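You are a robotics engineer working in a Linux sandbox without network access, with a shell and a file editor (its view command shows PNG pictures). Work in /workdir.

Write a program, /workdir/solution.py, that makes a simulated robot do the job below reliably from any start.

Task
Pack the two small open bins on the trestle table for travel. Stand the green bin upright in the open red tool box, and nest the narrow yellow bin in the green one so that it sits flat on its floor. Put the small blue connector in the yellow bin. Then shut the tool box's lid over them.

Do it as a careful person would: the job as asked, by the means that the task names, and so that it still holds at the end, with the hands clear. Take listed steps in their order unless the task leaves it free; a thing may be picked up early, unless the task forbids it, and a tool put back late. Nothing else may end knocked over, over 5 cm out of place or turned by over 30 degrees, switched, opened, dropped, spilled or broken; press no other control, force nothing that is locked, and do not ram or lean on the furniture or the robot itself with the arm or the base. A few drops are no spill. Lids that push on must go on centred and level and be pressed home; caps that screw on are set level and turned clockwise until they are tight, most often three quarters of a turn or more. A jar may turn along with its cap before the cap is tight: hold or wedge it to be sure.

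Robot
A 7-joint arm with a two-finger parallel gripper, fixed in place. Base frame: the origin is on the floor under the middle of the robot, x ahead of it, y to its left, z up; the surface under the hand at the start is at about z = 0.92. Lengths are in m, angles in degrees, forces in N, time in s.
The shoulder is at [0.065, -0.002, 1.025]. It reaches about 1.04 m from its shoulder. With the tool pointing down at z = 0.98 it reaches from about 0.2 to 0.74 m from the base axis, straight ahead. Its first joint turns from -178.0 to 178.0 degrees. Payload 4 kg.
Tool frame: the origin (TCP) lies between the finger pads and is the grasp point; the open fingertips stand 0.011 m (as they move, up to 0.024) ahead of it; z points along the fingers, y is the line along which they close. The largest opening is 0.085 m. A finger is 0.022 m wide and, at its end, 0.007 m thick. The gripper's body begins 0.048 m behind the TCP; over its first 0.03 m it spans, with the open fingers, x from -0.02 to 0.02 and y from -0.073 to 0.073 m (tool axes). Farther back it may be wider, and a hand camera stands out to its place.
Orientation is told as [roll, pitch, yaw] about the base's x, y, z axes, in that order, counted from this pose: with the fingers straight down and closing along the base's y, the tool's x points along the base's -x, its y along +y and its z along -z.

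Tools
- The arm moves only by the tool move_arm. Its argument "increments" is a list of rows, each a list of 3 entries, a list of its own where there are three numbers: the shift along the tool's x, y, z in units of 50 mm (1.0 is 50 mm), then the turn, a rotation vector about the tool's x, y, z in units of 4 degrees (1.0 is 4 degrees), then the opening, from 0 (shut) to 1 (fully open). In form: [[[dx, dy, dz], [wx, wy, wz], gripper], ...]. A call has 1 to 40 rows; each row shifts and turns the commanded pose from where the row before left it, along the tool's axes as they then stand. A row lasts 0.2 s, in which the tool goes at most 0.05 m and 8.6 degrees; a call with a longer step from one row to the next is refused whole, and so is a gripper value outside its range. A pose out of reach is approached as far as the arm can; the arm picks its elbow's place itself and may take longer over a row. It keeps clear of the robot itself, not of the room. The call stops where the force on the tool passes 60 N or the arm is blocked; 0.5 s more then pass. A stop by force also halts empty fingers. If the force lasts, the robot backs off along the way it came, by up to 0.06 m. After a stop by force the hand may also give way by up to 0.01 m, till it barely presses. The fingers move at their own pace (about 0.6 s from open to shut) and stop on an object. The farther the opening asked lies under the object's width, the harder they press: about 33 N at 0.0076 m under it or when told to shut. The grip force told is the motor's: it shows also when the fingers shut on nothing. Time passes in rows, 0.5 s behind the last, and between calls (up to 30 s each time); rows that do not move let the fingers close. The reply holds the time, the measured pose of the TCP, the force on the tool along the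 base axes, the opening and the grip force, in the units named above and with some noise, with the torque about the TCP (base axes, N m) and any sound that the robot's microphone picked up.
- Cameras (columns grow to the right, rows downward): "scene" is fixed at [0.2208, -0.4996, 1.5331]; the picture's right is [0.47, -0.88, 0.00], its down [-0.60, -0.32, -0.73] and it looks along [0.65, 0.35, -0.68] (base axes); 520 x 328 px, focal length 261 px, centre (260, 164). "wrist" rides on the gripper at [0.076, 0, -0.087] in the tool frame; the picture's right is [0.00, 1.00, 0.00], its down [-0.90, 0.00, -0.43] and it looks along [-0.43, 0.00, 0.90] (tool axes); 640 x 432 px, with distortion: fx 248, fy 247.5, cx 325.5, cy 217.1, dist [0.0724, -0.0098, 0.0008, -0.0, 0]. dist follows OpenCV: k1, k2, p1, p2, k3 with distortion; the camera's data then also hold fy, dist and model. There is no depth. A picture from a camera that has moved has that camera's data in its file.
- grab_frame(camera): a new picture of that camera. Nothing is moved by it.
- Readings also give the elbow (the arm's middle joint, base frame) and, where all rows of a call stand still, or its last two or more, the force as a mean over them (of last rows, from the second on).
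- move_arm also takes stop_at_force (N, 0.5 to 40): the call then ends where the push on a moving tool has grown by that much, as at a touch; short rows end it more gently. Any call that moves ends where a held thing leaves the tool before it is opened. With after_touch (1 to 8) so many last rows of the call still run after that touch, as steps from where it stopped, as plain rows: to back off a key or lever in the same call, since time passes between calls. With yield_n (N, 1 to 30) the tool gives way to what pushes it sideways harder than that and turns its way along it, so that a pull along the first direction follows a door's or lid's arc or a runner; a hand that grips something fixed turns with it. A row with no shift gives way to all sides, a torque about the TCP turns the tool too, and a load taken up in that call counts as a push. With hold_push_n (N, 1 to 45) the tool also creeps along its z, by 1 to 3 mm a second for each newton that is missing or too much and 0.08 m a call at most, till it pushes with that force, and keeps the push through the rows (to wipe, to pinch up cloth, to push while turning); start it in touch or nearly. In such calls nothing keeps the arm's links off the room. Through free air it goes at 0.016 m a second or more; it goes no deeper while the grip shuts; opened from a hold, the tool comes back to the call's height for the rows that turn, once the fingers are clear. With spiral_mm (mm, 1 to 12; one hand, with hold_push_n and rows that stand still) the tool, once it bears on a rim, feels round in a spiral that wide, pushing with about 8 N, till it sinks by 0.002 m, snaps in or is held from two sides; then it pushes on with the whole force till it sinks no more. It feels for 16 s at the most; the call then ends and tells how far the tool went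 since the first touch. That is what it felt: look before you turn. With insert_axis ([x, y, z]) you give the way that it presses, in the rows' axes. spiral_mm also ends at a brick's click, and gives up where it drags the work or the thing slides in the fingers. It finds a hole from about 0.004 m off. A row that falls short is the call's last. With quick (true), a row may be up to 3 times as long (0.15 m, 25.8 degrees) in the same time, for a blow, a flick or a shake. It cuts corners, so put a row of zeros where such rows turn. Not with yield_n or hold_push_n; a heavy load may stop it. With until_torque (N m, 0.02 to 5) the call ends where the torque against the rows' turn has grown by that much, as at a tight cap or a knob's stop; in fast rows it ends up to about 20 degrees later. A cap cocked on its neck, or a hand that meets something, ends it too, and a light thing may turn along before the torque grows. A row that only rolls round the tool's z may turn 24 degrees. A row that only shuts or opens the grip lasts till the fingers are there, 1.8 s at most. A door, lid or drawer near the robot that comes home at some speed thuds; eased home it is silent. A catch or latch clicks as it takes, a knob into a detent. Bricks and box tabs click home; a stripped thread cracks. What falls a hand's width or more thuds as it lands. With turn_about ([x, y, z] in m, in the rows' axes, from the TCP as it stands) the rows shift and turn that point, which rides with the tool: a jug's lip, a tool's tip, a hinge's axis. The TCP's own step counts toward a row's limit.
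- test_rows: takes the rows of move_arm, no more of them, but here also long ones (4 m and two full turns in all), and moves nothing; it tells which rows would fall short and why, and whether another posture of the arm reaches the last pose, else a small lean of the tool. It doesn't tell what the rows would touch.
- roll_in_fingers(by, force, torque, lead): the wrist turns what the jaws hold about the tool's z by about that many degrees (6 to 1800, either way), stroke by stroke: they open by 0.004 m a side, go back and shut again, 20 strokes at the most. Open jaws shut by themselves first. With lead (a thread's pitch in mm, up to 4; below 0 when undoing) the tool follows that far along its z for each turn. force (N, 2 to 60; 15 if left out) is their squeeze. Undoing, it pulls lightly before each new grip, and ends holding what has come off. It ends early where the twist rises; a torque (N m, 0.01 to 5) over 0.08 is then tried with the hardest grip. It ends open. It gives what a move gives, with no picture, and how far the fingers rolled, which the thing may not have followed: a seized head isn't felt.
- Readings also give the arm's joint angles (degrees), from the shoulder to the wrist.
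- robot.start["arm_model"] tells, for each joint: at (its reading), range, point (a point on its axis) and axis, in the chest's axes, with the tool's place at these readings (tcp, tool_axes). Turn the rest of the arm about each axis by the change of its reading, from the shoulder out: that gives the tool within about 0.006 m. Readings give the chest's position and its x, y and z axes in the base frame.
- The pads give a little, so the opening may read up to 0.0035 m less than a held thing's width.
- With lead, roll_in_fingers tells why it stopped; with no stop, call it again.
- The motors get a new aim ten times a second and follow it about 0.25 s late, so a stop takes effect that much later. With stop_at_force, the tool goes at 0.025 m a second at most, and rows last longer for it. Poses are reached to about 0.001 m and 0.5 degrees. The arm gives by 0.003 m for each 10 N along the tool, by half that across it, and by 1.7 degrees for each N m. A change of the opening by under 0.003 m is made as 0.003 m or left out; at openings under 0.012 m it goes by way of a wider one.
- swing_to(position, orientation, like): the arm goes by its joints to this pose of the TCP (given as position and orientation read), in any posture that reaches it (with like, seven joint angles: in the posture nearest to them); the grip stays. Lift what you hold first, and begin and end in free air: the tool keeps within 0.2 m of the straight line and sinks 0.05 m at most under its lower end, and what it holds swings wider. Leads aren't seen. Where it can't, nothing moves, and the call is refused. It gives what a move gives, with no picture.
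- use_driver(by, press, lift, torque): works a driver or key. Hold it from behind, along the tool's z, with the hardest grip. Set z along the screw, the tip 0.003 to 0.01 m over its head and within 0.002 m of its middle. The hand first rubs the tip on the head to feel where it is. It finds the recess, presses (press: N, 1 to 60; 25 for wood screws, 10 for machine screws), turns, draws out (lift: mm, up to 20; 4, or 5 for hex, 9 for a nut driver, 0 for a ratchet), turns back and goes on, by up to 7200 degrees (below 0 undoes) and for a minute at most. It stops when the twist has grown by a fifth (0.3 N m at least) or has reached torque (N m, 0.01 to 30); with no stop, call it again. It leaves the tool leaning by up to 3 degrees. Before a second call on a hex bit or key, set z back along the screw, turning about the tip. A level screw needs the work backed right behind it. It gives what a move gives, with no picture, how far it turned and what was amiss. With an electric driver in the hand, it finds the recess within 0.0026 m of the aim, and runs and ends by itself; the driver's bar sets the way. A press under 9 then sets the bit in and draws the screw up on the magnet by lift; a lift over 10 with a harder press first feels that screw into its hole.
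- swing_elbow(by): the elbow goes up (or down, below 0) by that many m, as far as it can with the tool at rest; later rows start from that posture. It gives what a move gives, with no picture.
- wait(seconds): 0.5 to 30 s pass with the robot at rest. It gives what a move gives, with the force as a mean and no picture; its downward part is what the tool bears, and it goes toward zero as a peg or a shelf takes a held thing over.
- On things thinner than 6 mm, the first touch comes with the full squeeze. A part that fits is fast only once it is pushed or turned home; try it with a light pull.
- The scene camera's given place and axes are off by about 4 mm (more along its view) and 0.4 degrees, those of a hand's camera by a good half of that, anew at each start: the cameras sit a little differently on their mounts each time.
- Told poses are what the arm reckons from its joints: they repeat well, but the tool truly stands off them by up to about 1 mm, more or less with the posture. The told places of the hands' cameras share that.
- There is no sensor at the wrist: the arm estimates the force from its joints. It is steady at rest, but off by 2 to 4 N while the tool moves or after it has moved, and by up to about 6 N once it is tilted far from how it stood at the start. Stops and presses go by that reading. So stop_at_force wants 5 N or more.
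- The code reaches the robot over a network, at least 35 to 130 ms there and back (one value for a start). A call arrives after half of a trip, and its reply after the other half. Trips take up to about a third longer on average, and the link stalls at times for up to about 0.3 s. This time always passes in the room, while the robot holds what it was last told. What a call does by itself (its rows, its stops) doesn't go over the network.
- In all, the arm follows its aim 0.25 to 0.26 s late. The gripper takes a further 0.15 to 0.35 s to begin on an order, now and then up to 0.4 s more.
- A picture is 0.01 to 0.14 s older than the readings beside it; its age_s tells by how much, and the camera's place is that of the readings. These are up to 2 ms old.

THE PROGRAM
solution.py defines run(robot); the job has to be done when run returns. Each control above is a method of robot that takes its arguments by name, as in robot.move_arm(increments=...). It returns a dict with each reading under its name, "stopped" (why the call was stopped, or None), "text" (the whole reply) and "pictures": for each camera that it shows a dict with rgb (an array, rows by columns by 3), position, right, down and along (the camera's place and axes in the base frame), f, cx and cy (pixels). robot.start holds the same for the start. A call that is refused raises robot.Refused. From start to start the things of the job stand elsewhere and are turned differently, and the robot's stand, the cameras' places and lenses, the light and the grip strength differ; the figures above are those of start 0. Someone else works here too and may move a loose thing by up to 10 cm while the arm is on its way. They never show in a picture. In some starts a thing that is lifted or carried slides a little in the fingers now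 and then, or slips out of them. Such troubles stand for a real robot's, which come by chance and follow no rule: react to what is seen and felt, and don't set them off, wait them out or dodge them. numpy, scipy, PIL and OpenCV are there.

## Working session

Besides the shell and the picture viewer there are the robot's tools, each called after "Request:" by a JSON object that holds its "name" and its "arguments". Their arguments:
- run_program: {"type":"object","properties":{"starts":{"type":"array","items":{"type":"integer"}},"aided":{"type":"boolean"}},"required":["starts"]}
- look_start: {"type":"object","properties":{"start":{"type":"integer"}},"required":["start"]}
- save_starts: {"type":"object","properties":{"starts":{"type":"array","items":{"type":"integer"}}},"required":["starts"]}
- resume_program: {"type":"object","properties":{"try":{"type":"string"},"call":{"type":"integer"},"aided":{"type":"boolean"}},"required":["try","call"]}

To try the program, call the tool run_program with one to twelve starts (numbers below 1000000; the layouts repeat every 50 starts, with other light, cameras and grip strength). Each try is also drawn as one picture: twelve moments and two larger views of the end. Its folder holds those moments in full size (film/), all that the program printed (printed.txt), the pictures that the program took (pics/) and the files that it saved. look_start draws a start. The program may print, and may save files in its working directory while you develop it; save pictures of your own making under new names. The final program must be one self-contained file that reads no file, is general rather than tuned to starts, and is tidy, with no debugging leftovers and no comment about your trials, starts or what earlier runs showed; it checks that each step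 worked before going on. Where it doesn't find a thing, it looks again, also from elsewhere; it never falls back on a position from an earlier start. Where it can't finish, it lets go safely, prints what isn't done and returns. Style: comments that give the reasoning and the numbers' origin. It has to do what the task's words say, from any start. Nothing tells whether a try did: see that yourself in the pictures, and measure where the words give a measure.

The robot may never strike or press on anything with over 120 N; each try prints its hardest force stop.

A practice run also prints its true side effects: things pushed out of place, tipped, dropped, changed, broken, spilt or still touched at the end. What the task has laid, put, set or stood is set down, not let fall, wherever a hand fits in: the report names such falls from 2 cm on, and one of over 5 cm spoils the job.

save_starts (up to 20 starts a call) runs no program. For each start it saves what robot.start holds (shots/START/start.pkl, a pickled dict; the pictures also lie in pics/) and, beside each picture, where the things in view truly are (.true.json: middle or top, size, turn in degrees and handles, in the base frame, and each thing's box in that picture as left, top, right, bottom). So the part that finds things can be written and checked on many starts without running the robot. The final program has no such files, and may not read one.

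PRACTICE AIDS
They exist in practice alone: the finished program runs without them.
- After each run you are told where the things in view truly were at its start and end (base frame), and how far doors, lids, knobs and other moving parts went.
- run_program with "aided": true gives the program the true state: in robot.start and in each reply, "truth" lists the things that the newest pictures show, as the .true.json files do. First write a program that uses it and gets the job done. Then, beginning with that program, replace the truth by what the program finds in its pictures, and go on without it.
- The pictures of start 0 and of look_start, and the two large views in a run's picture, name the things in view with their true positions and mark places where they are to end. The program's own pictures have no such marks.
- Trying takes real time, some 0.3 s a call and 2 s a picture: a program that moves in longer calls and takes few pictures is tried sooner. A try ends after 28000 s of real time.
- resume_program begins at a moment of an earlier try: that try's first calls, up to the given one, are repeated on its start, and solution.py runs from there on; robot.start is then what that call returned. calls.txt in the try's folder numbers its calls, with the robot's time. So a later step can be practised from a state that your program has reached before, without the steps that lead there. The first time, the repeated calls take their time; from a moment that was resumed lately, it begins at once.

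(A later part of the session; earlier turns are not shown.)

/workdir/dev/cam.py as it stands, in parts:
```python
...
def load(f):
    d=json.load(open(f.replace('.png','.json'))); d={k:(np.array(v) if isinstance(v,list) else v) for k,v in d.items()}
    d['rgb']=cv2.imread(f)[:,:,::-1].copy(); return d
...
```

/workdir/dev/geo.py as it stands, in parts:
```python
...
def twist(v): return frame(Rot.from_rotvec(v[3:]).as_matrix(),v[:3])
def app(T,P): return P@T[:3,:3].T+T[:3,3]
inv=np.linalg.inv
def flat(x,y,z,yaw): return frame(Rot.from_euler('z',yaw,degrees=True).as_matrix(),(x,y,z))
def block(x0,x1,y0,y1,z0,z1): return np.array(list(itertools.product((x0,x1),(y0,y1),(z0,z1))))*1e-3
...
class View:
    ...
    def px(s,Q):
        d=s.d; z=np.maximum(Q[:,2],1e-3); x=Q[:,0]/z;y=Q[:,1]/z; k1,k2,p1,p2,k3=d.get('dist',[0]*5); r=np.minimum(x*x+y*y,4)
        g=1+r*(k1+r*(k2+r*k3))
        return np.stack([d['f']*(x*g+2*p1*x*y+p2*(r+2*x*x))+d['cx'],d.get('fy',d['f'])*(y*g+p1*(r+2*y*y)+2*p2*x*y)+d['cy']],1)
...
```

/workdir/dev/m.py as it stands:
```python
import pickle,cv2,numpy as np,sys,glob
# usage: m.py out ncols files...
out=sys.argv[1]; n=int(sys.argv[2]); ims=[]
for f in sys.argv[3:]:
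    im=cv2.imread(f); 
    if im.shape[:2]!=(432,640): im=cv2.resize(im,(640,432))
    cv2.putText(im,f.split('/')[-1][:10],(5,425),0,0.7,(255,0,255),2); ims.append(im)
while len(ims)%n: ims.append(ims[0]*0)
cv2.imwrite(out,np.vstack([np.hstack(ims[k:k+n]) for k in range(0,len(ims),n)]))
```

Request:
{"name": "resume_program", "arguments": {"try": "runs/006_start0", "call": 31, "aided": true}}

```text
start 0: the program ran to its end; ended at 55 s after 26 calls; force stops 0; side effects: none; picture: runs/007_start0/film.png
truly, at the start (base frame, m): parts bin middle [0.41, 0.103, 0.96], turned -176.0 degrees; red tool box inside top [0.73, -0.05, 0.927], turned -90.0 degrees; parts bin middle [0.371, -0.148, 0.947], turned 146.0 degrees; battery connector middle [0.56, -0.106, 0.932], turned -165.0 degrees; red tool box lid middle [0.878, -0.05, 1.105], turned to 100.0 degrees (shut 0.0, open 100.0); red tool box latch middle [0.62, -0.185, 0.994], turned to 80.0 degrees (shut 0.0, open 80.0); hexacopter fourth motor middle [0.324, 0.311, 1.044], turned to 0.0 degrees (shut 0.0, open 360.0); battery lead middle [0.371, -0.319, 0.93], turned -90.0 degrees; right folding arm middle [0.381, 0.355, 1.193], turned to -0.0 degrees (shut 0.0, open 70.0); satellite antenna middle [0.49, -0.35, 0.949], turned -90.0 degrees; hexacopter fifth motor middle [0.679, 0.202, 1.039], turned to 0.0 degrees (shut 0.0, open 360.0); red tool box middle [0.72, -0.05, 0.964], turned -90.0 degrees; far right folding arm middle [0.656, 0.263, 1.195], turned to -0.0 degrees (shut 0.0, open 72.0)
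truly, at the end (base frame, m): parts bin middle [0.41, 0.103, 0.96], turned -176.0 degrees; parts bin middle [0.371, -0.148, 0.947], turned 146.0 degrees; battery connector middle [0.56, -0.106, 0.932], turned -165.0 degrees; red tool box lid middle [0.729, -0.05, 1.036], turned to -0.0 degrees (shut 0.0, open 100.0); red tool box middle [0.72, -0.05, 0.964], turned -90.0 degrees; red tool box latch middle [0.62, -0.186, 0.994], turned to 80.0 degrees (shut 0.0, open 80.0); hexacopter fifth motor middle [0.679, 0.202, 1.039], turned to 0.0 degrees (shut 0.0, open 360.0); far right folding arm middle [0.656, 0.263, 1.195], turned to -0.0 degrees (shut 0.0, open 72.0); satellite antenna middle [0.49, -0.35, 0.949], turned -90.0 degrees; battery lead middle [0.371, -0.319, 0.93], turned -90.0 degrees; hexacopter fourth motor middle [0.324, 0.311, 1.044], turned to 0.0 degrees (shut 0.0, open 360.0)
truly, parts that move: red tool box lid turns from 0 (shut) to 100 (open) degrees: 100 at the start, -0 to 100 on the way, -0 at the end; red tool box latch turns from 0 (shut) to 80 (open) degrees: 80 at the start, 80 to 80 on the way, 80 at the end; hexacopter fourth motor turns from 0 (shut) to 360 (open) degrees: 0 at the start, 0 to 0 on the way, 0 at the end; right folding arm turns from 0 (shut) to 70 (open) degrees: -0 at the start, -0 to -0 on the way, -0 at the end; hexacopter fifth motor turns from 0 (shut) to 360 (open) degrees: 0 at the start, 0 to 0 on the way, 0 at the end; far right folding arm turns from 0 (shut) to 72 (open) degrees: -0 at the start, -0 to -0 on the way, -0 at the end; far left folding arm turns from 0 (shut) to 64 (open) degrees: -0 at the start, -0 to -0 on the way, -0 at the end; hexacopter sixth motor turns from 0 (shut) to 360 (open) degrees: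 0 at the start, 0 to 0 on the way, 0 at the end
2.8 []
    LID 31.7 [0.832, -0.05, 1.007]
go [ 0.7086 -0.017   1.1808] -> [0.7078, -0.0167, 1.1813] [-42.0, 0.2, 89.9] err [-0.8  0.3  0.5] [-0.2  0.  -0.1] None F [-6.0, -1.6, -0.2] w 0.0853 q [1.2, 17.5, 4.9, 75.2, -4.5, 45.5, -85.2] el [0.1871, -0.0028, 1.426] t 34.3 []
    LID 37.4 [0.832, -0.05, 1.007]
go [ 0.6659 -0.017   1.1423] -> [0.6669, -0.0171, 1.1414] [-48.0, 0.0, 90.0] err [ 1.  -0.1 -0.9] [-0.  0. -0.] None F [-2.5, -3.0, -2.7] w 0.0853 q [0.1, 10.3, 3.5, 96.3, -6.6, 25.5, -82.3] el [0.1359, -0.005, 1.439] t 37.3 []
    LID 22.2 [0.832, -0.05, 1.007]
go [ 0.6793 -0.017   1.1571] -> [0.679, -0.017, 1.1581] [-47.9, 0.0, 89.9] err [-0.3 -0.   1. ] [ 0.   0.1 -0.1] None F [-2.2, -2.0, -1.1] w 0.0853 q [0.5, 11.4, 4.0, 91.8, -6.1, 29.1, -83.0] el [0.1429, -0.0049, 1.437] t 38.8 []
    LID 27.5 [0.832, -0.05, 1.007]
go [ 0.6416 -0.017   1.1131] -> [0.6421, -0.0164, 1.1124] [-52.1, 0.1, 90.0] err [ 0.5  0.6 -0.7] [-0.1 -0.1  0. ] None F [-0.3, -2.2, -1.2] w 0.0853 q [-2.8, 7.7, 0.3, 108.6, -11.6, 11.9, -76.7] el [0.116, -0.0079, 1.4419] t 41.8 []
    LID 11.8 [0.832, -0.05, 1.007]
go [ 0.6539 -0.017   1.1288] -> [0.6528, -0.0175, 1.1293] [-51.9, 0.1, 90.0] err [-1.1 -0.5  0.5] [-0.1  0.1 -0. ] None F [-3.3, -2.4, -2.7] w 0.0853 q [-1.4, 8.1, 1.9, 104.6, -9.9, 15.6, -78.6] el [0.1189, -0.0069, 1.4411] t 43.3 []
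    LID 17.2 [0.832, -0.05, 1.007]
go [ 0.6221 -0.017   1.0801] -> [0.6235, -0.0173, 1.0801] [-55.1, -0.3, 90.0] err [ 1.4 -0.3  0. ] [ 0.3 -0.1 -0. ] None F [0.2, -1.9, -0.6] w 0.0853 q [-21.6, 8.7, -20.3, 117.8, -20.8, -1.1, -66.2] el [0.115, -0.0281, 1.4408] t 46.3 []
    LID -0.0 [0.832, -0.05, 1.007]
go [ 0.6336 -0.017   1.0965] -> [0.6335, -0.0163, 1.0963] [-55.3, 0.0, 90.3] err [-0.1  0.7 -0.2] [ 0.  -0.3  0.3] None F [-1.3, -1.5, -0.5] w 0.0853 q [-15.8, 8.1, -13.9, 114.7, -20.6, 2.4, -66.6] el [0.1139, -0.0211, 1.4417] t 47.7 []
    LID -0.0 [0.832, -0.05, 1.007]
go [ 0.6122 -0.017   1.0508] -> [0.612, -0.0172, 1.0508] [-59.8, 0.1, 89.9] err [-0.2 -0.2 -0. ] [-0.1  0.2 -0.1] None F [-1.7, -1.6, 0.5] w 0.0853 q [-35.6, 13.5, -37.5, 126.7, -16.7, -18.4, -67.6] el [0.133, -0.061, 1.4349] t 50.4 []
    LID -0.0 [0.832, -0.05, 1.007]
go [ 0.6197 -0.017   1.0638] -> [0.6197, -0.0168, 1.0639] [-59.8, 0.1, 89.9] err [-0.   0.2  0.1] [-0.1  0.2 -0.1] None F [-1.9, -1.9, -1.4] w 0.0853 q [-34.6, 12.5, -36.2, 124.2, -18.2, -15.1, -66.5] el [0.1282, -0.0549, 1.4361] t 51.7 []
    LID -0.0 [0.832, -0.05, 1.007]
    LID -0.0 [0.832, -0.05, 1.007]
```

```bash
cd /workdir; head -6 runs/007_start0/printed.txt | cut -c1-200; ls runs/007_start0/film; F=($(ls runs/007_start0/pics/*scene.png)); python3 dev/m.py dev/m1.png 3 ${F[@]: -12:1} ${F[@]: -11:1} ${F[@]: -9:1} ${F[@]: -7:1} ${F[@]: -3:1} $(ls runs/007_start0/pics/*wrist.png | tail -1)
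```

```text
    LID 62.1 [0.832, -0.05, 1.007]
go [ 0.7424 -0.017   1.1983] -> [0.7435, -0.017, 1.1977] [-39.8, -0.1, 90.3] err [ 1.1 -0.  -0.6] [0.1 0.2 0.3] None F [-2.5, -1.9, -0.2] w 0.0853 q [0.3, 24.2, 4.7, 60.9, -5.2, 55.3, -85.0] el [0.233
    LID 63.0 [0.832, -0.05, 1.007]
go [ 0.6937 -0.017   1.1674] -> [0.6932, -0.0173, 1.1673] [-41.7, -0.1, 89.8] err [-0.5 -0.3 -0.1] [ 0.1  0.3 -0.2] None F [1.0, -2.3, -0.4] w 0.0853 q [0.9, 15.8, 4.6, 79.9, -4.8, 42.8, -84.8] el [0.
    LID 31.7 [0.832, -0.05, 1.007]
go [ 0.7086 -0.017   1.1808] -> [0.7078, -0.0167, 1.1813] [-42.0, 0.2, 89.9] err [-0.8  0.3  0.5] [-0.2  0.  -0.1] None F [-6.0, -1.6, -0.2] w 0.0853 q [1.2, 17.5, 4.9, 75.2, -4.5, 45.5, -85.2] el [0.
00_0s.png
01_13s.png
02_18s.png
03_28s.png
04_33s.png
05_34s.png
06_39s.png
07_42s.png
08_46s.png
09_50s.png
10_52s.png
11_55s.png
```

View /workdir/dev/m1.png

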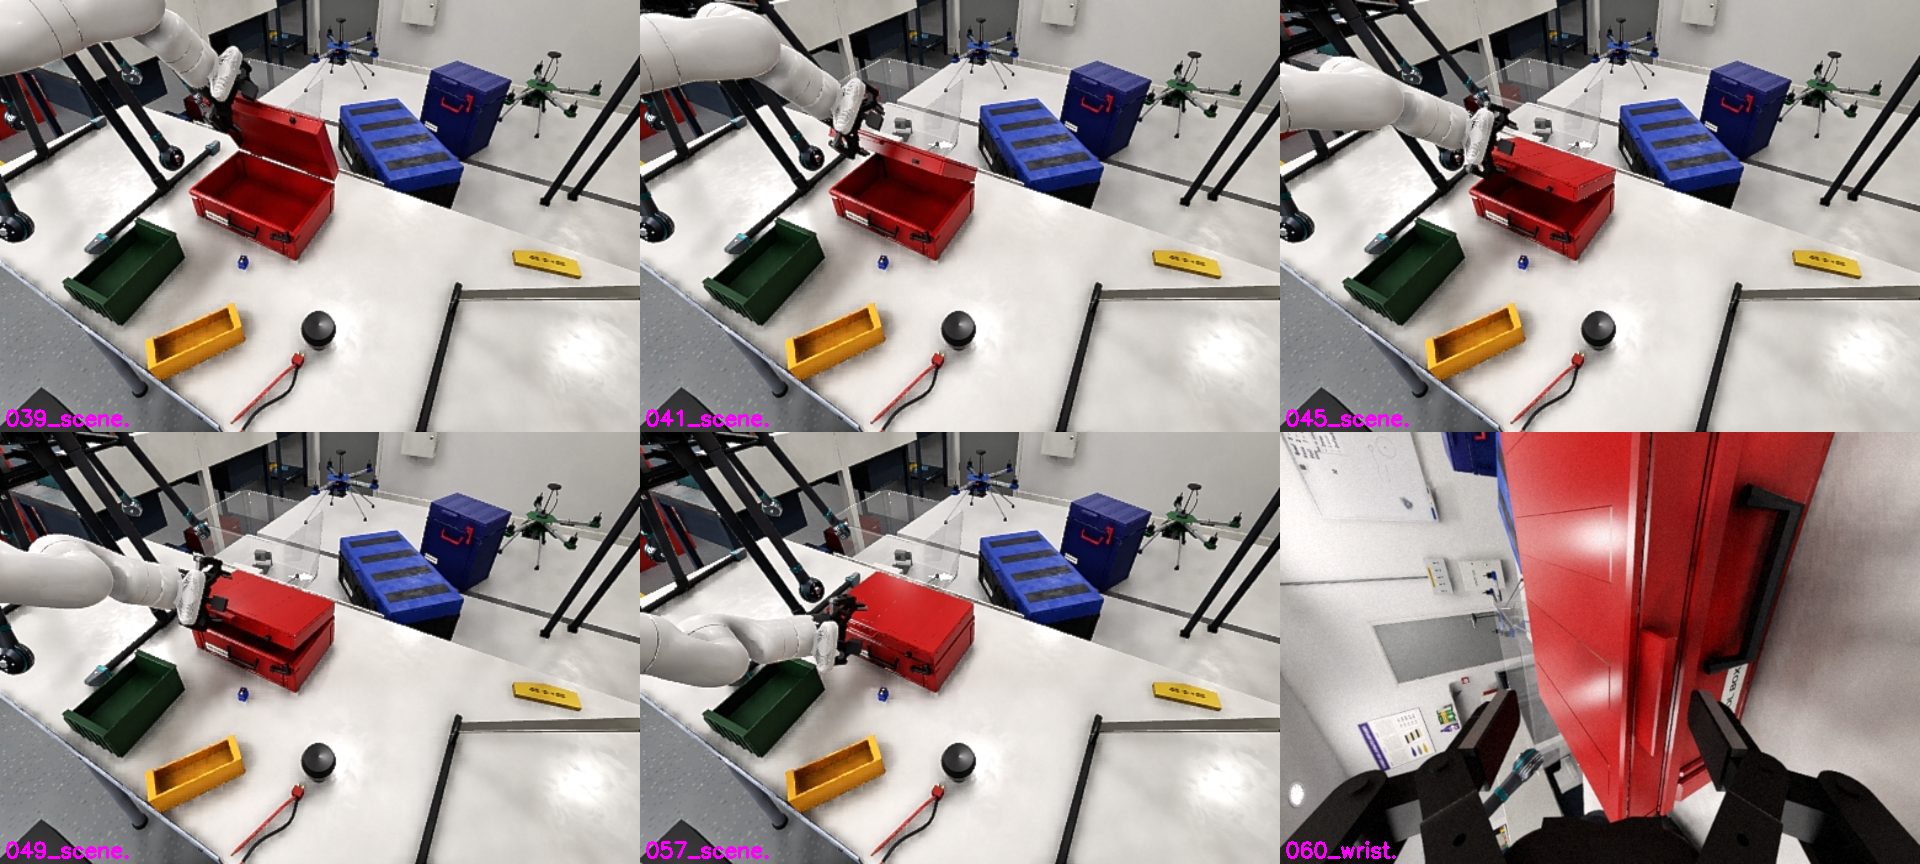

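```bash
cd /workdir; python3 - <<'E'
import cv2,numpy as np
P='runs/004_start0/pics/'
ims=[]
for f,x,y in(('042',323,217),('045',325,232),('053',465,122),('004',25,115),('002',137,274),('039',483,335),('020',468,312),('048',269,75)):
    im=cv2.imread(P+f+'_wrist.png'); im=np.pad(im,((40,40),(40,40),(0,0)))[y+10:y+70,x+10:x+70]
    ims.append(cv2.resize((255*(im/255)**.7).astype(np.uint8),None,fx=5,fy=5,interpolation=cv2.INTER_CUBIC))
cv2.imwrite('dev/c.png',np.vstack([np.hstack(ims[:4]),np.hstack(ims[4:])]))
E
cd dev; cat > t5.py <<'E'
from geo import *
from scipy.optimize import minimize
PP=pickle.load(open('/workdir/runs/004_start0/pics.pkl','rb')); views=[View(r['pictures']['wrist']) for r in PP]
m,jit=pickle.load(open('mount0.pkl','rb'))
T=flat(.56,-.106,.92,-165); V=[0,8,16,17,19,21]
ms={}
for v in V:
    c=views[v].rgb; b=((c[...,2]>1.5*c[...,0]+8)&(c[...,2]>1.3*c[...,1]+8)).astype(np.uint8)
    u=views[v].px(app(inv(views[v].told@twist(m))@T,np.array([[0,0,.012]])))[0].astype(int)
    x0,y0=u-40; roi=b[y0:y0+80,x0:x0+80]; n,l,st,_=cv2.connectedComponentsWithStats(roi); roi=(l==1+st[1:,4].argmax()).astype(np.uint8)
    cs=cv2.findContours(roi,0,1)[0]; cv2.drawContours(roi,cs,-1,1,-1); ms[v]=(x0,y0,cv2.resize(roi.astype(np.float32),None,fx=4,fy=4))
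def cost(x):
    a,b,h,c,d,H,dx,dy,dw=x; e=0
    for v in V:
        x0,y0,M=ms[v]; im=np.zeros(M.shape,np.uint8)
        for s in(block(-a,a,-b,b,0,h),block(-c,c,-d,d,0,H)):
            uv=(views[v].px(app(inv(views[v].told@twist(m))@T@flat(dx/1e3,dy/1e3,0,dw),s))-[x0,y0]+.5)*4-.5
            cv2.fillConvexPoly(im,cv2.convexHull((uv*16).astype(np.int32)),1,8,4)
        e+=np.abs(im-M).sum()/M.sum()
    return e/len(V)
r=minimize(cost,[12,9,12,11,7,24,0,0,0],method='Powell'); print(r.fun,np.round(r.x,1))
E
python3 t5.py
```

```text
0.089142166 [ 9.   8.1 18.6 10.5  6.7 23.8 -0.5 -0.3  0. ]
```

View /workdir/dev/c.png

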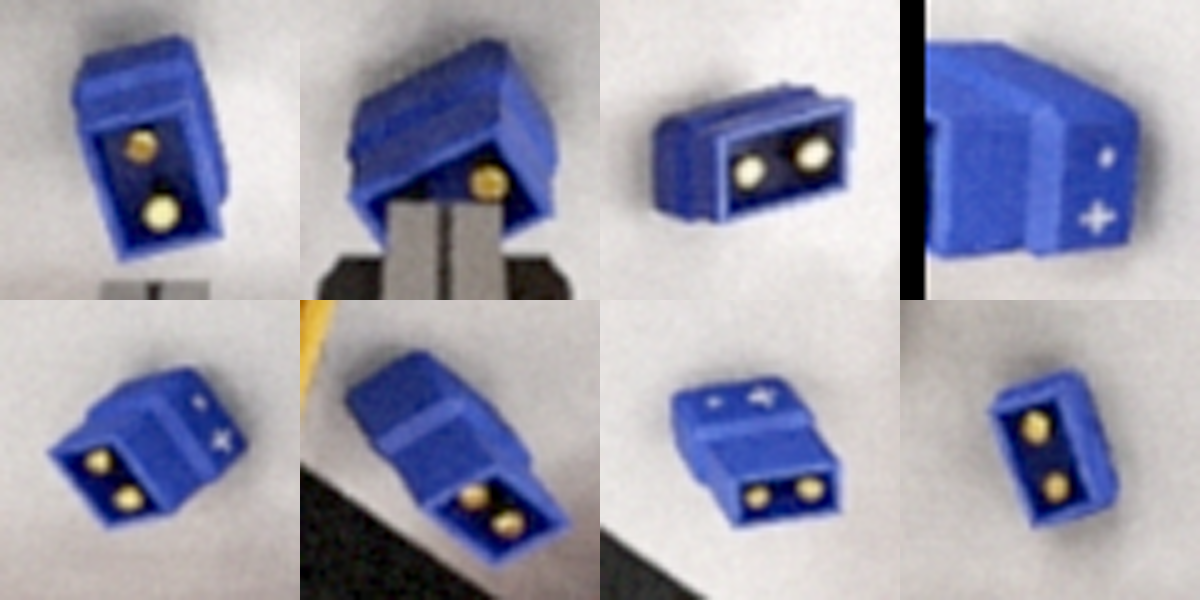

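```bash
cd /workdir; ls; ls dev runs; cat dev/base.py; cat dev/geo.py
```

```text
dev
pics
runs
shots
solution.py
start0
dev:
base.py
c.png
cam.py
crop.py
geo.py
m.py
m1.png
m2.png
m3.png
mont.py
mount0.pkl
s0_scene.png
s0_wrist.png
t1.py
t2.py
t3.py
t4.py
t5.py
tab.py

runs:
003_start0
004_start0
005_start0
005_start22
006_start0
007_start0
import numpy as np, cv2, pickle
from scipy.spatial.transform import Rotation as Rot
R0=np.diag([-1.,1.,-1.])
def rpy(r,p,y): return Rot.from_euler('xyz',[r,p,y],degrees=True).as_matrix()@R0
def pose(r): return np.array(r['position']),rpy(*r['orientation'])
def rows_between(p,R,p1,R1,g,step=0.045,turn=8.0):
    rv=Rot.from_matrix(R.T@R1).as_rotvec()
    n=max(1,int(np.ceil(max(np.linalg.norm(p1-p)/step,np.degrees(np.linalg.norm(rv))/turn))))
    rows=[]
    for i in range(n):
        Ri=R@Rot.from_rotvec(rv*i/n).as_matrix()
        rows.append([list(Ri.T@(p1-p)/n/0.05),list(np.degrees(rv)/n/4),g])
    return rows
class Arm:
    def __init__(s,robot): s.r=robot; s.last=robot.start; s.g=1.0; s.log=[]
    def go(s,p1,R1,g=None,step=0.045,turn=8.0,**kw):
        if g is not None: s.g=g
        p,R=pose(s.last)
        rows=rows_between(p,R,np.array(p1,float),R1,s.g,step,turn)
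        for k in range(0,len(rows),40):
            s.last=s.r.move_arm(increments=rows[k:k+40],**kw)
        L=s.last; s.log.append(L)
        p,R=pose(L)
        print('go',np.round(p1,4),'->',L['position'],L['orientation'],'err',np.round((p-p1)*1000,1),np.round(np.degrees(Rot.from_matrix(R@R1.T).as_rotvec()),1),L['stopped'],'F',L['force'],'w',L['grip_width'],'q',L['joint angles'],'el',L['elbow'],'t',L['time'],list(L.get('pictures',{})))
        return L
def snap(a,cam='wrist'):
    r=a.r.grab_frame(camera=cam); a.pics=getattr(a,'pics',[]); a.pics.append(r); return r
import numpy as np, cv2, json, pickle, itertools
from scipy.spatial import ConvexHull
from scipy.spatial.transform import Rotation as Rot
def frame(R=np.eye(3),p=(0,0,0)):
    T=np.eye(4);T[:3,:3]=R;T[:3,3]=p;return T
def twist(v): return frame(Rot.from_rotvec(v[3:]).as_matrix(),v[:3])
def app(T,P): return P@T[:3,:3].T+T[:3,3]
inv=np.linalg.inv
def flat(x,y,z,yaw): return frame(Rot.from_euler('z',yaw,degrees=True).as_matrix(),(x,y,z))
def block(x0,x1,y0,y1,z0,z1): return np.array(list(itertools.product((x0,x1),(y0,y1),(z0,z1))))*1e-3
def prism(x0,x1,yz): return np.array([(x,y,z) for x in(x0,x1) for y,z in yz])*1e-3
class Shape:
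    def __init__(s,solids,step=0.003):
        s.solids=solids; s.planes=[]; idx=[]; off=0
        for V in solids:
            eq=ConvexHull(V).equations; eq=eq[np.unique(np.round(eq,5),axis=0,return_index=True)[1]]
            s.planes.append(eq); on=np.abs(V@eq[:,:3].T+eq[:,3])<1e-6
            for i,j in itertools.combinations(range(len(V)),2):
                if (on[i]&on[j]).sum()>=2:
                    n=int(np.linalg.norm(V[i]-V[j])/step)
                    idx+=[(off+i,off+j,(k+1)/(n+1)) for k in range(n)]
            off+=len(V)
        idx=np.array(idx); s.i,s.j,s.t=idx[:,0].astype(int),idx[:,1].astype(int),idx[:,2:3]
        s.pts=s.points(solids); V=np.vstack(solids); d=V[s.j]-V[s.i]; s.dirs=d/np.linalg.norm(d,axis=1)[:,None]
    def points(s,solids):
        V=np.vstack(solids); return V[s.i]*(1-s.t)+V[s.j]*s.t
    def cast(s,o,D):
        best=np.full(len(D),np.inf); nrm=np.zeros((len(D),3))
        for eq in s.planes:
            den=D@eq[:,:3].T; den[np.abs(den)<1e-12]=1e-12
            t=-(eq[:,:3]@o+eq[:,3])/den
            tin=np.where(den<0,t,-np.inf); k=tin.argmax(1); a=tin.max(1); b=np.where(den>0,t,np.inf).min(1)
            h=(a<b)&(a>0)&(a<best); best[h]=a[h]; nrm[h]=eq[k[h],:3]
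        return best,nrm
class View:
    def __init__(s,d):
        s.d=d; s.rgb=d['rgb'].astype(np.float32)
        u,_,vt=np.linalg.svd(np.array([d['right'],d['down'],d['along']]).T)
        s.told=frame(u@vt,d['position'])
    def px(s,Q):
        d=s.d; z=np.maximum(Q[:,2],1e-3); x=Q[:,0]/z;y=Q[:,1]/z; k1,k2,p1,p2,k3=d.get('dist',[0]*5); r=np.minimum(x*x+y*y,4)
        g=1+r*(k1+r*(k2+r*k3))
        return np.stack([d['f']*(x*g+2*p1*x*y+p2*(r+2*x*x))+d['cx'],d.get('fy',d['f'])*(y*g+p1*(r+2*y*y)+2*p2*x*y)+d['cy']],1)
def hand(w):
    h=w*500; jz=-77.5+np.sqrt(57.5**2-(h-5.7)**2); a=0.8*(1-w/0.085)
    dy,dz=30.6+31.5*np.cos(a)+3.7*np.sin(a),-83.5+31.5*np.sin(a)-3.7*np.cos(a)
    def ring(y,z,r): return [(y+r*np.cos(t),z+r*np.sin(t)) for t in np.arange(6)*np.pi/3]
    def hull(x,P):
        P=np.array(P); return prism(-x,x,P[ConvexHull(P).vertices])
    one=[block(-11,11,h,h+7.5,jz+7,jz+44.5),
         hull(11,[(h+7,jz+37),(h+14,jz+35),(h+15,jz+8),(h+7,jz)]),
         hull(13.5,ring(h+7.5,jz,7)+ring(h+25.5,jz-6.5,6)),
         hull(19.5,ring(h+7.5,jz,7)+ring(13.2,-77.5,7)),
         hull(11,ring(h+25.5,jz-6.5,7)+ring(dy,dz,8)),
         hull(11,ring(30.6,-83.5,8)+ring(dy,dz,8))]
    return one+[V*[1,-1,1] for V in one]+[block(-30,30,-38,38,-140,-66)]
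def binshape(L,W,H,li,lt,ly,wi,wo,tb,tf,hf,bead):
    s=[block(-wo,wo,-W,W,0,3),block(-wo,wo,W-tb,W,0,H),block(-wo,wo,-W+bead,-W+tf,0,hf-3),block(-L,L,-W,-W+tf,hf-3,hf)]
    for g in(1,-1):
        s+=[block(g*li,g*L,ly,W,H-lt,H),prism(g*wi,g*wo,[(-W,0),(W,0),(W,H),(ly,H),(-W,hf-2)])]
    s.append(block(wo,L,ly+3,W-3,2,H-lt))
    return s
def match(view,cam,shape,T,reach,block_=None):
    """cam: camera pose; returns indices, found px, normals, kind"""
    C=inv(cam)@T; o=inv(C)[:3,3]; P=shape.pts; Q=app(C,P); uv=view.px(Q)
    tg=view.px(app(C,P+shape.dirs*1e-4))-uv; ln=np.linalg.norm(tg,axis=1); tg/=ln[:,None]+1e-12
    n=np.stack([-tg[:,1],tg[:,0]],1)
    H,W=view.rgb.shape[:2]; m=reach+4
    ok=(Q[:,2]>0.02)&(uv[:,0]>m)&(uv[:,0]<W-m)&(uv[:,1]>m)&(uv[:,1]<H-m)&(np.hypot(Q[:,0],Q[:,1])<2*Q[:,2])
    D=P-o; ok&=shape.cast(o,D)[0]>1-3e-4/np.linalg.norm(D,axis=1)
    if block_ is not None: ok&=~block_[np.clip(uv[:,1].astype(int),0,H-1),np.clip(uv[:,0].astype(int),0,W-1)]
    side=np.cross(D,shape.dirs); side/=np.linalg.norm(side,axis=1)[:,None]+1e-12
    side*=np.sign(((view.px(app(C,P+side*1e-4))-uv)*n).sum(1))[:,None]*(np.linalg.norm(D,axis=1)/view.d['f'])[:,None]
    (ta,na),(tb,nb)=shape.cast(o,D+side*1.0),shape.cast(o,D-side*1.0)
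    ha,hb=np.isfinite(ta),np.isfinite(tb)
    topa=ha&(na[:,2]>.95)&(np.abs(ta-1)<.03); topb=hb&(nb[:,2]>.95)&(np.abs(tb-1)<.03)
    sil=ha!=hb; lit=ha&hb&(topa!=topb)
    sign=np.where(sil,np.where(ha,-1,1),np.where(topa,-1,1))   # +n points away from the body / top face
    k=np.flatnonzero(ok&(sil|lit)); n=n[k]*sign[k,None]; uv=uv[k]; tg=tg[k]; sil=sil[k]
    ts=np.arange(-reach-1,reach+1.01,0.5)
    prof=0
    for a in(-2,-1,0,1,2):
        g=(uv[:,None]+ts[None,:,None]*n[:,None]+a*tg[:,None]).astype(np.float32)
        prof=prof+cv2.remap(view.rgb,g[...,0],g[...,1],cv2.INTER_LINEAR)/5
    d=prof[:,3:]-prof[:,:-3]; tm=(ts[3:]+ts[:-3])/2
    st=np.where(sil[:,None],np.linalg.norm(d,axis=2),np.maximum(-d.sum(2)/1.73,0))
    b=np.clip((st*np.exp(-.5*(tm/reach)**2)).argmax(1),1,len(tm)-2); r=np.arange(len(k))
    y0,y1,y2=st[r,b-1],st[r,b],st[r,b+1]; good=(y1>8)&(y1>=y0)&(y1>=y2)
    off=tm[b]+0.5*0.5*(y0-y2)/np.minimum(y0-2*y1+y2,-1e-6)
    return k[good],(uv+off[:,None]*n)[good],n[good],sil[good]
def draw(view,cam,solids,T,im,s=1,col=(255,0,255),shape=None):
    sh=shape or Shape(solids,0.001); C=inv(cam)@T; o=inv(C)[:3,3]; D=sh.pts-o
    ok=(sh.cast(o,D)[0]>1-3e-4/np.linalg.norm(D,axis=1))&(app(C,sh.pts)[:,2]>0.01)
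    for u,v in view.px(app(C,sh.pts[ok])):
        if abs(u)<3000 and abs(v)<3000: cv2.circle(im,(int((u+.5)*s),int((v+.5)*s)),0 if s<2 else 1,col,-1)
def handmask(view,camtool,w,grow=5):
    m=np.zeros(view.rgb.shape[:2],np.uint8)
    for V in hand(w):
        Q=app(inv(camtool),Shape([V],0.004).pts); Q=Q[(Q[:,2]>0.005)&(np.hypot(Q[:,0],Q[:,1])<2*Q[:,2])]
        if len(Q)>2: cv2.fillConvexPoly(m,cv2.convexHull(view.px(Q).astype(np.int32)),1)
    return cv2.dilate(m,np.ones((2*grow+1,)*2,np.uint8))>0
a_=np.array([-0.4305,0,0.9026]); CAMTOOL=frame(np.array([[0,1,0],np.cross(a_,[0,1,0]),a_]).T,(0.076,0,-0.087))
```

```bash
cd /workdir; cat dev/t2.py; cat solution.py; cat dev/m.py dev/crop.py
```

```text
from geo import *
from scipy.optimize import least_squares
import sys
PP=pickle.load(open('/workdir/runs/004_start0/pics.pkl','rb')); views=[View(r['pictures']['wrist']) for r in PP]
hm=handmask(views[0],CAMTOOL,0.0)
names='L W H li lt ly wi wo tb tf hf bead'.split()
g0=np.array([98,75,80,86,3,-45,92,95,3,3,44,0.2]); y0=np.array([83,35,55,71,3,-21,77,80,3,3,30,0.2])
def boxshape(L,W,H,t,lo,lh): 
    return [block(-L+lo,L-lo,-W+lo,W-lo,0,7)]+[b for g in(1,-1) for b in(block(-L+lo,L-lo,g*(W-t),g*(W-lo),0,H-lh),block(g*(L-t),g*(L-lo),-W+lo,W-lo,0,H-lh),block(-L,L,g*(W-t),g*W,H-lh,H),block(g*(L-t),g*L,-W,W,H-lh,H))]
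b0=np.array([160,100,87,7,2,8.])
bodies=[(binshape,g0,flat(.41,.103,.92,-176),range(0,9)),(binshape,y0,flat(.459,-.128,.92,145),range(9,19)),(boxshape,b0,flat(.73,-.05,.92,-90),[19,20,21])]
# params: mount 6, per body pose 6 + dims, per view jitter 6
sizes=[6]+[6+len(b[1]) for b in bodies]+[6*len(views)]; x=np.zeros(sum(sizes)); x[2]=-0.005
sg=np.concatenate([[.004]*3+[.005]*3]+[np.r_[[.0005,.0005,.0002,1e-4,1e-4,.01],np.full(len(b[1]),3.)] for b in bodies]+[([.0005]*3+[.001]*3)*len(views)])
sg[6+6:6+9]=0.3; sg[24+6:24+9]=0.3
def un(x):
    p=np.split(x,np.cumsum(sizes)[:-1]); return p[0],p[1:-1],p[-1].reshape(-1,6)
for reach in(10,6,4,3,2,2):
    m,bp,jit=un(x); obs=[]
    for bi,(fn,d0,T,vs) in enumerate(bodies):
        sh=Shape(fn(*(d0+bp[bi][6:])))
        for v in vs:
            obs.append((bi,v,sh,match(views[v],views[v].told@twist(m)@twist(jit[v]),sh,T@twist(bp[bi][:6]),reach,hm)))
    def res(x):
        m,bp,jit=un(x); out=[]; P={}
        for bi,v,sh,(k,uv,n,sil) in obs:
            fn,d0,T,_=bodies[bi]
            if bi not in P: P[bi]=app(T@twist(bp[bi][:6]),sh.points(fn(*(d0+bp[bi][6:]))))
            out.append(((views[v].px(app(inv(views[v].told@twist(m)@twist(jit[v])),P[bi][k]))-uv)*n).sum(1))
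        return np.concatenate(out)
    for it in range(3):
        r=res(x); J=np.stack([(res(x+np.eye(len(x))[i]*sg[i]*1e-3)-r)/1e-3 for i in range(len(x))],1)
        w=1/(1+(r/(reach/4))**2)/4
        x=x+sg*np.linalg.solve(J.T@(J*w[:,None])+np.eye(len(x)),-J.T@(w*r)-x/sg)
    print(reach,len(r),np.median(np.abs(r)))
np.set_printoptions(suppress=True,linewidth=150)
m,bp,jit=un(x); print('mount',np.round(m[:3]*1000,2),np.round(np.degrees(m[3:]),2))
for bi,b in enumerate(bodies): print(np.round(bp[bi][:3]*1000,1),np.round(np.degrees(bp[bi][5]),2),dict(zip(names if bi<2 else 'L W H t lo lh'.split(),np.round(b[1]+bp[bi][6:],1).tolist())))
print('jit',np.round(jit[:22,:3].std(0)*1000,2),np.round(np.degrees(jit[:22,3:].std(0)),3))
pickle.dump((m,jit),open('mount0.pkl','wb'))
ims=[]
for bi,v in((0,7),(0,2),(1,9),(2,19)):
    im=cv2.resize((255*(views[v].rgb/255)**.7)[:,:,::-1].astype(np.uint8),None,fx=1.5,fy=1.5,interpolation=cv2.INTER_CUBIC); fn,d0,T,_=bodies[bi]
    draw(views[v],views[v].told@twist(m)@twist(jit[v]),fn(*(d0+bp[bi][6:])),T@twist(bp[bi][:6]),im,1.5)
    draw(views[v],CAMTOOL@twist(m),hand(0.),np.eye(4),im,1.5,(0,255,255)); ims.append(im)
cv2.imwrite('c.png',np.vstack([np.hstack(ims[:2]),np.hstack(ims[2:])]))
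import numpy as np, cv2, pickle
from scipy.spatial.transform import Rotation as Rot
R0=np.diag([-1.,1.,-1.])
def rpy(r,p,y): return Rot.from_euler('xyz',[r,p,y],degrees=True).as_matrix()@R0
def pose(r): return np.array(r['position']),rpy(*r['orientation'])
def rows_between(p,R,p1,R1,g,step=0.045,turn=8.0):
    rv=Rot.from_matrix(R.T@R1).as_rotvec()
    n=max(1,int(np.ceil(max(np.linalg.norm(p1-p)/step,np.degrees(np.linalg.norm(rv))/turn))))
    rows=[]
    for i in range(n):
        Ri=R@Rot.from_rotvec(rv*i/n).as_matrix()
        rows.append([list(Ri.T@(p1-p)/n/0.05),list(np.degrees(rv)/n/4),g])
    return rows
class Arm:
    def __init__(s,robot): s.r=robot; s.last=robot.start; s.g=1.0; s.log=[]
    def go(s,p1,R1,g=None,step=0.045,turn=8.0,**kw):
        if g is not None: s.g=g
        p,R=pose(s.last)
        rows=rows_between(p,R,np.array(p1,float),R1,s.g,step,turn)
        for k in range(0,len(rows),40):
            s.last=s.r.move_arm(increments=rows[k:k+40],**kw)
        L=s.last; s.log.append(L)
        p,R=pose(L)
        print('go',np.round(p1,4),'->',L['position'],L['orientation'],'err',np.round((p-p1)*1000,1),np.round(np.degrees(Rot.from_matrix(R@R1.T).as_rotvec()),1),L['stopped'],'F',L['force'],'w',L['grip_width'],'q',L['joint angles'],'el',L['elbow'],'t',L['time'],list(L.get('pictures',{})))
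        return L
def snap(a,cam='wrist'):
    r=a.r.grab_frame(camera=cam); a.pics=getattr(a,'pics',[]); a.pics.append(r); return r
def run(robot):
    a=Arm(robot)
    def lid():
        t=[t for t in snap(a,'scene')['truth'] if t['name']=='red tool box lid'][0]; print('    LID',t['now'],t['pivot']); return t
    t=lid(); piv=np.array(t['pivot'])
    def at(deg,rad,nor,y=0.033):
        g=np.radians(deg); return piv+rad*np.array([-np.cos(g),0,np.sin(g)])+nor*np.array([np.sin(g),0,np.cos(g)])+[0,y,0]
    def tilt(t,yaw=90): return Rot.from_euler('y',-t,degrees=True).as_matrix()@rpy(0,0,yaw)
    for deg,tl,off in((60,40,0.015),(50,42,0.035),(50,42,0.015),(40,48,0.035),(40,48,0.015),(30,52,0.035),(30,52,0.015),(20,55,0.035),(20,55,0.015),(12,60,0.035),(12,60,0.02)):
        R=tilt(tl); P=at(deg,0.218,0.032)
        a.go(P+R[:,2]*0.005-R[:,1]*np.sign(R[2,1])*off,R,step=0.01,stop_at_force=15); lid()
    snap(a)
    robot.wait(seconds=2); lid()
    pickle.dump(a.pics,open('pics.pkl','wb'))
import pickle,cv2,numpy as np,sys,glob
# usage: m.py out ncols files...
out=sys.argv[1]; n=int(sys.argv[2]); ims=[]
for f in sys.argv[3:]:
    im=cv2.imread(f); 
    if im.shape[:2]!=(432,640): im=cv2.resize(im,(640,432))
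    cv2.putText(im,f.split('/')[-1][:10],(5,425),0,0.7,(255,0,255),2); ims.append(im)
while len(ims)%n: ims.append(ims[0]*0)
cv2.imwrite(out,np.vstack([np.hstack(ims[k:k+n]) for k in range(0,len(ims),n)]))
import cv2,sys,numpy as np
# crop.py out scale gamma file x0 y0 x1 y1 ...
out=sys.argv[1]; s=float(sys.argv[2]); gam=float(sys.argv[3]); a=sys.argv[4:]
ims=[]
for k in range(0,len(a),5):
    im=cv2.imread(a[k]); x0,y0,x1,y1=map(int,a[k+1:k+5])
    c=(255*(im[y0:y1,x0:x1]/255.)**gam).astype(np.uint8)
    c=cv2.resize(c,None,fx=s,fy=s,interpolation=cv2.INTER_CUBIC)
    st=10 if s>=5 else 20
    for x in range((x0//st+1)*st,x1,st):
        X=int((x-x0+.5)*s); cv2.line(c,(X,0),(X,8),(255,255,0),1); cv2.putText(c,str(x),(X-12,20),0,0.4,(255,255,0),1)
    for y in range((y0//st+1)*st,y1,st):
        Y=int((y-y0+.5)*s); cv2.line(c,(0,Y),(8,Y),(255,255,0),1); cv2.putText(c,str(y),(10,Y+4),0,0.4,(255,255,0),1)
    ims.append(c)
W=max(i.shape[1] for i in ims)
cv2.imwrite(out,np.vstack([np.pad(i,((0,4),(0,W-i.shape[1]),(0,0))) for i in ims]))
```

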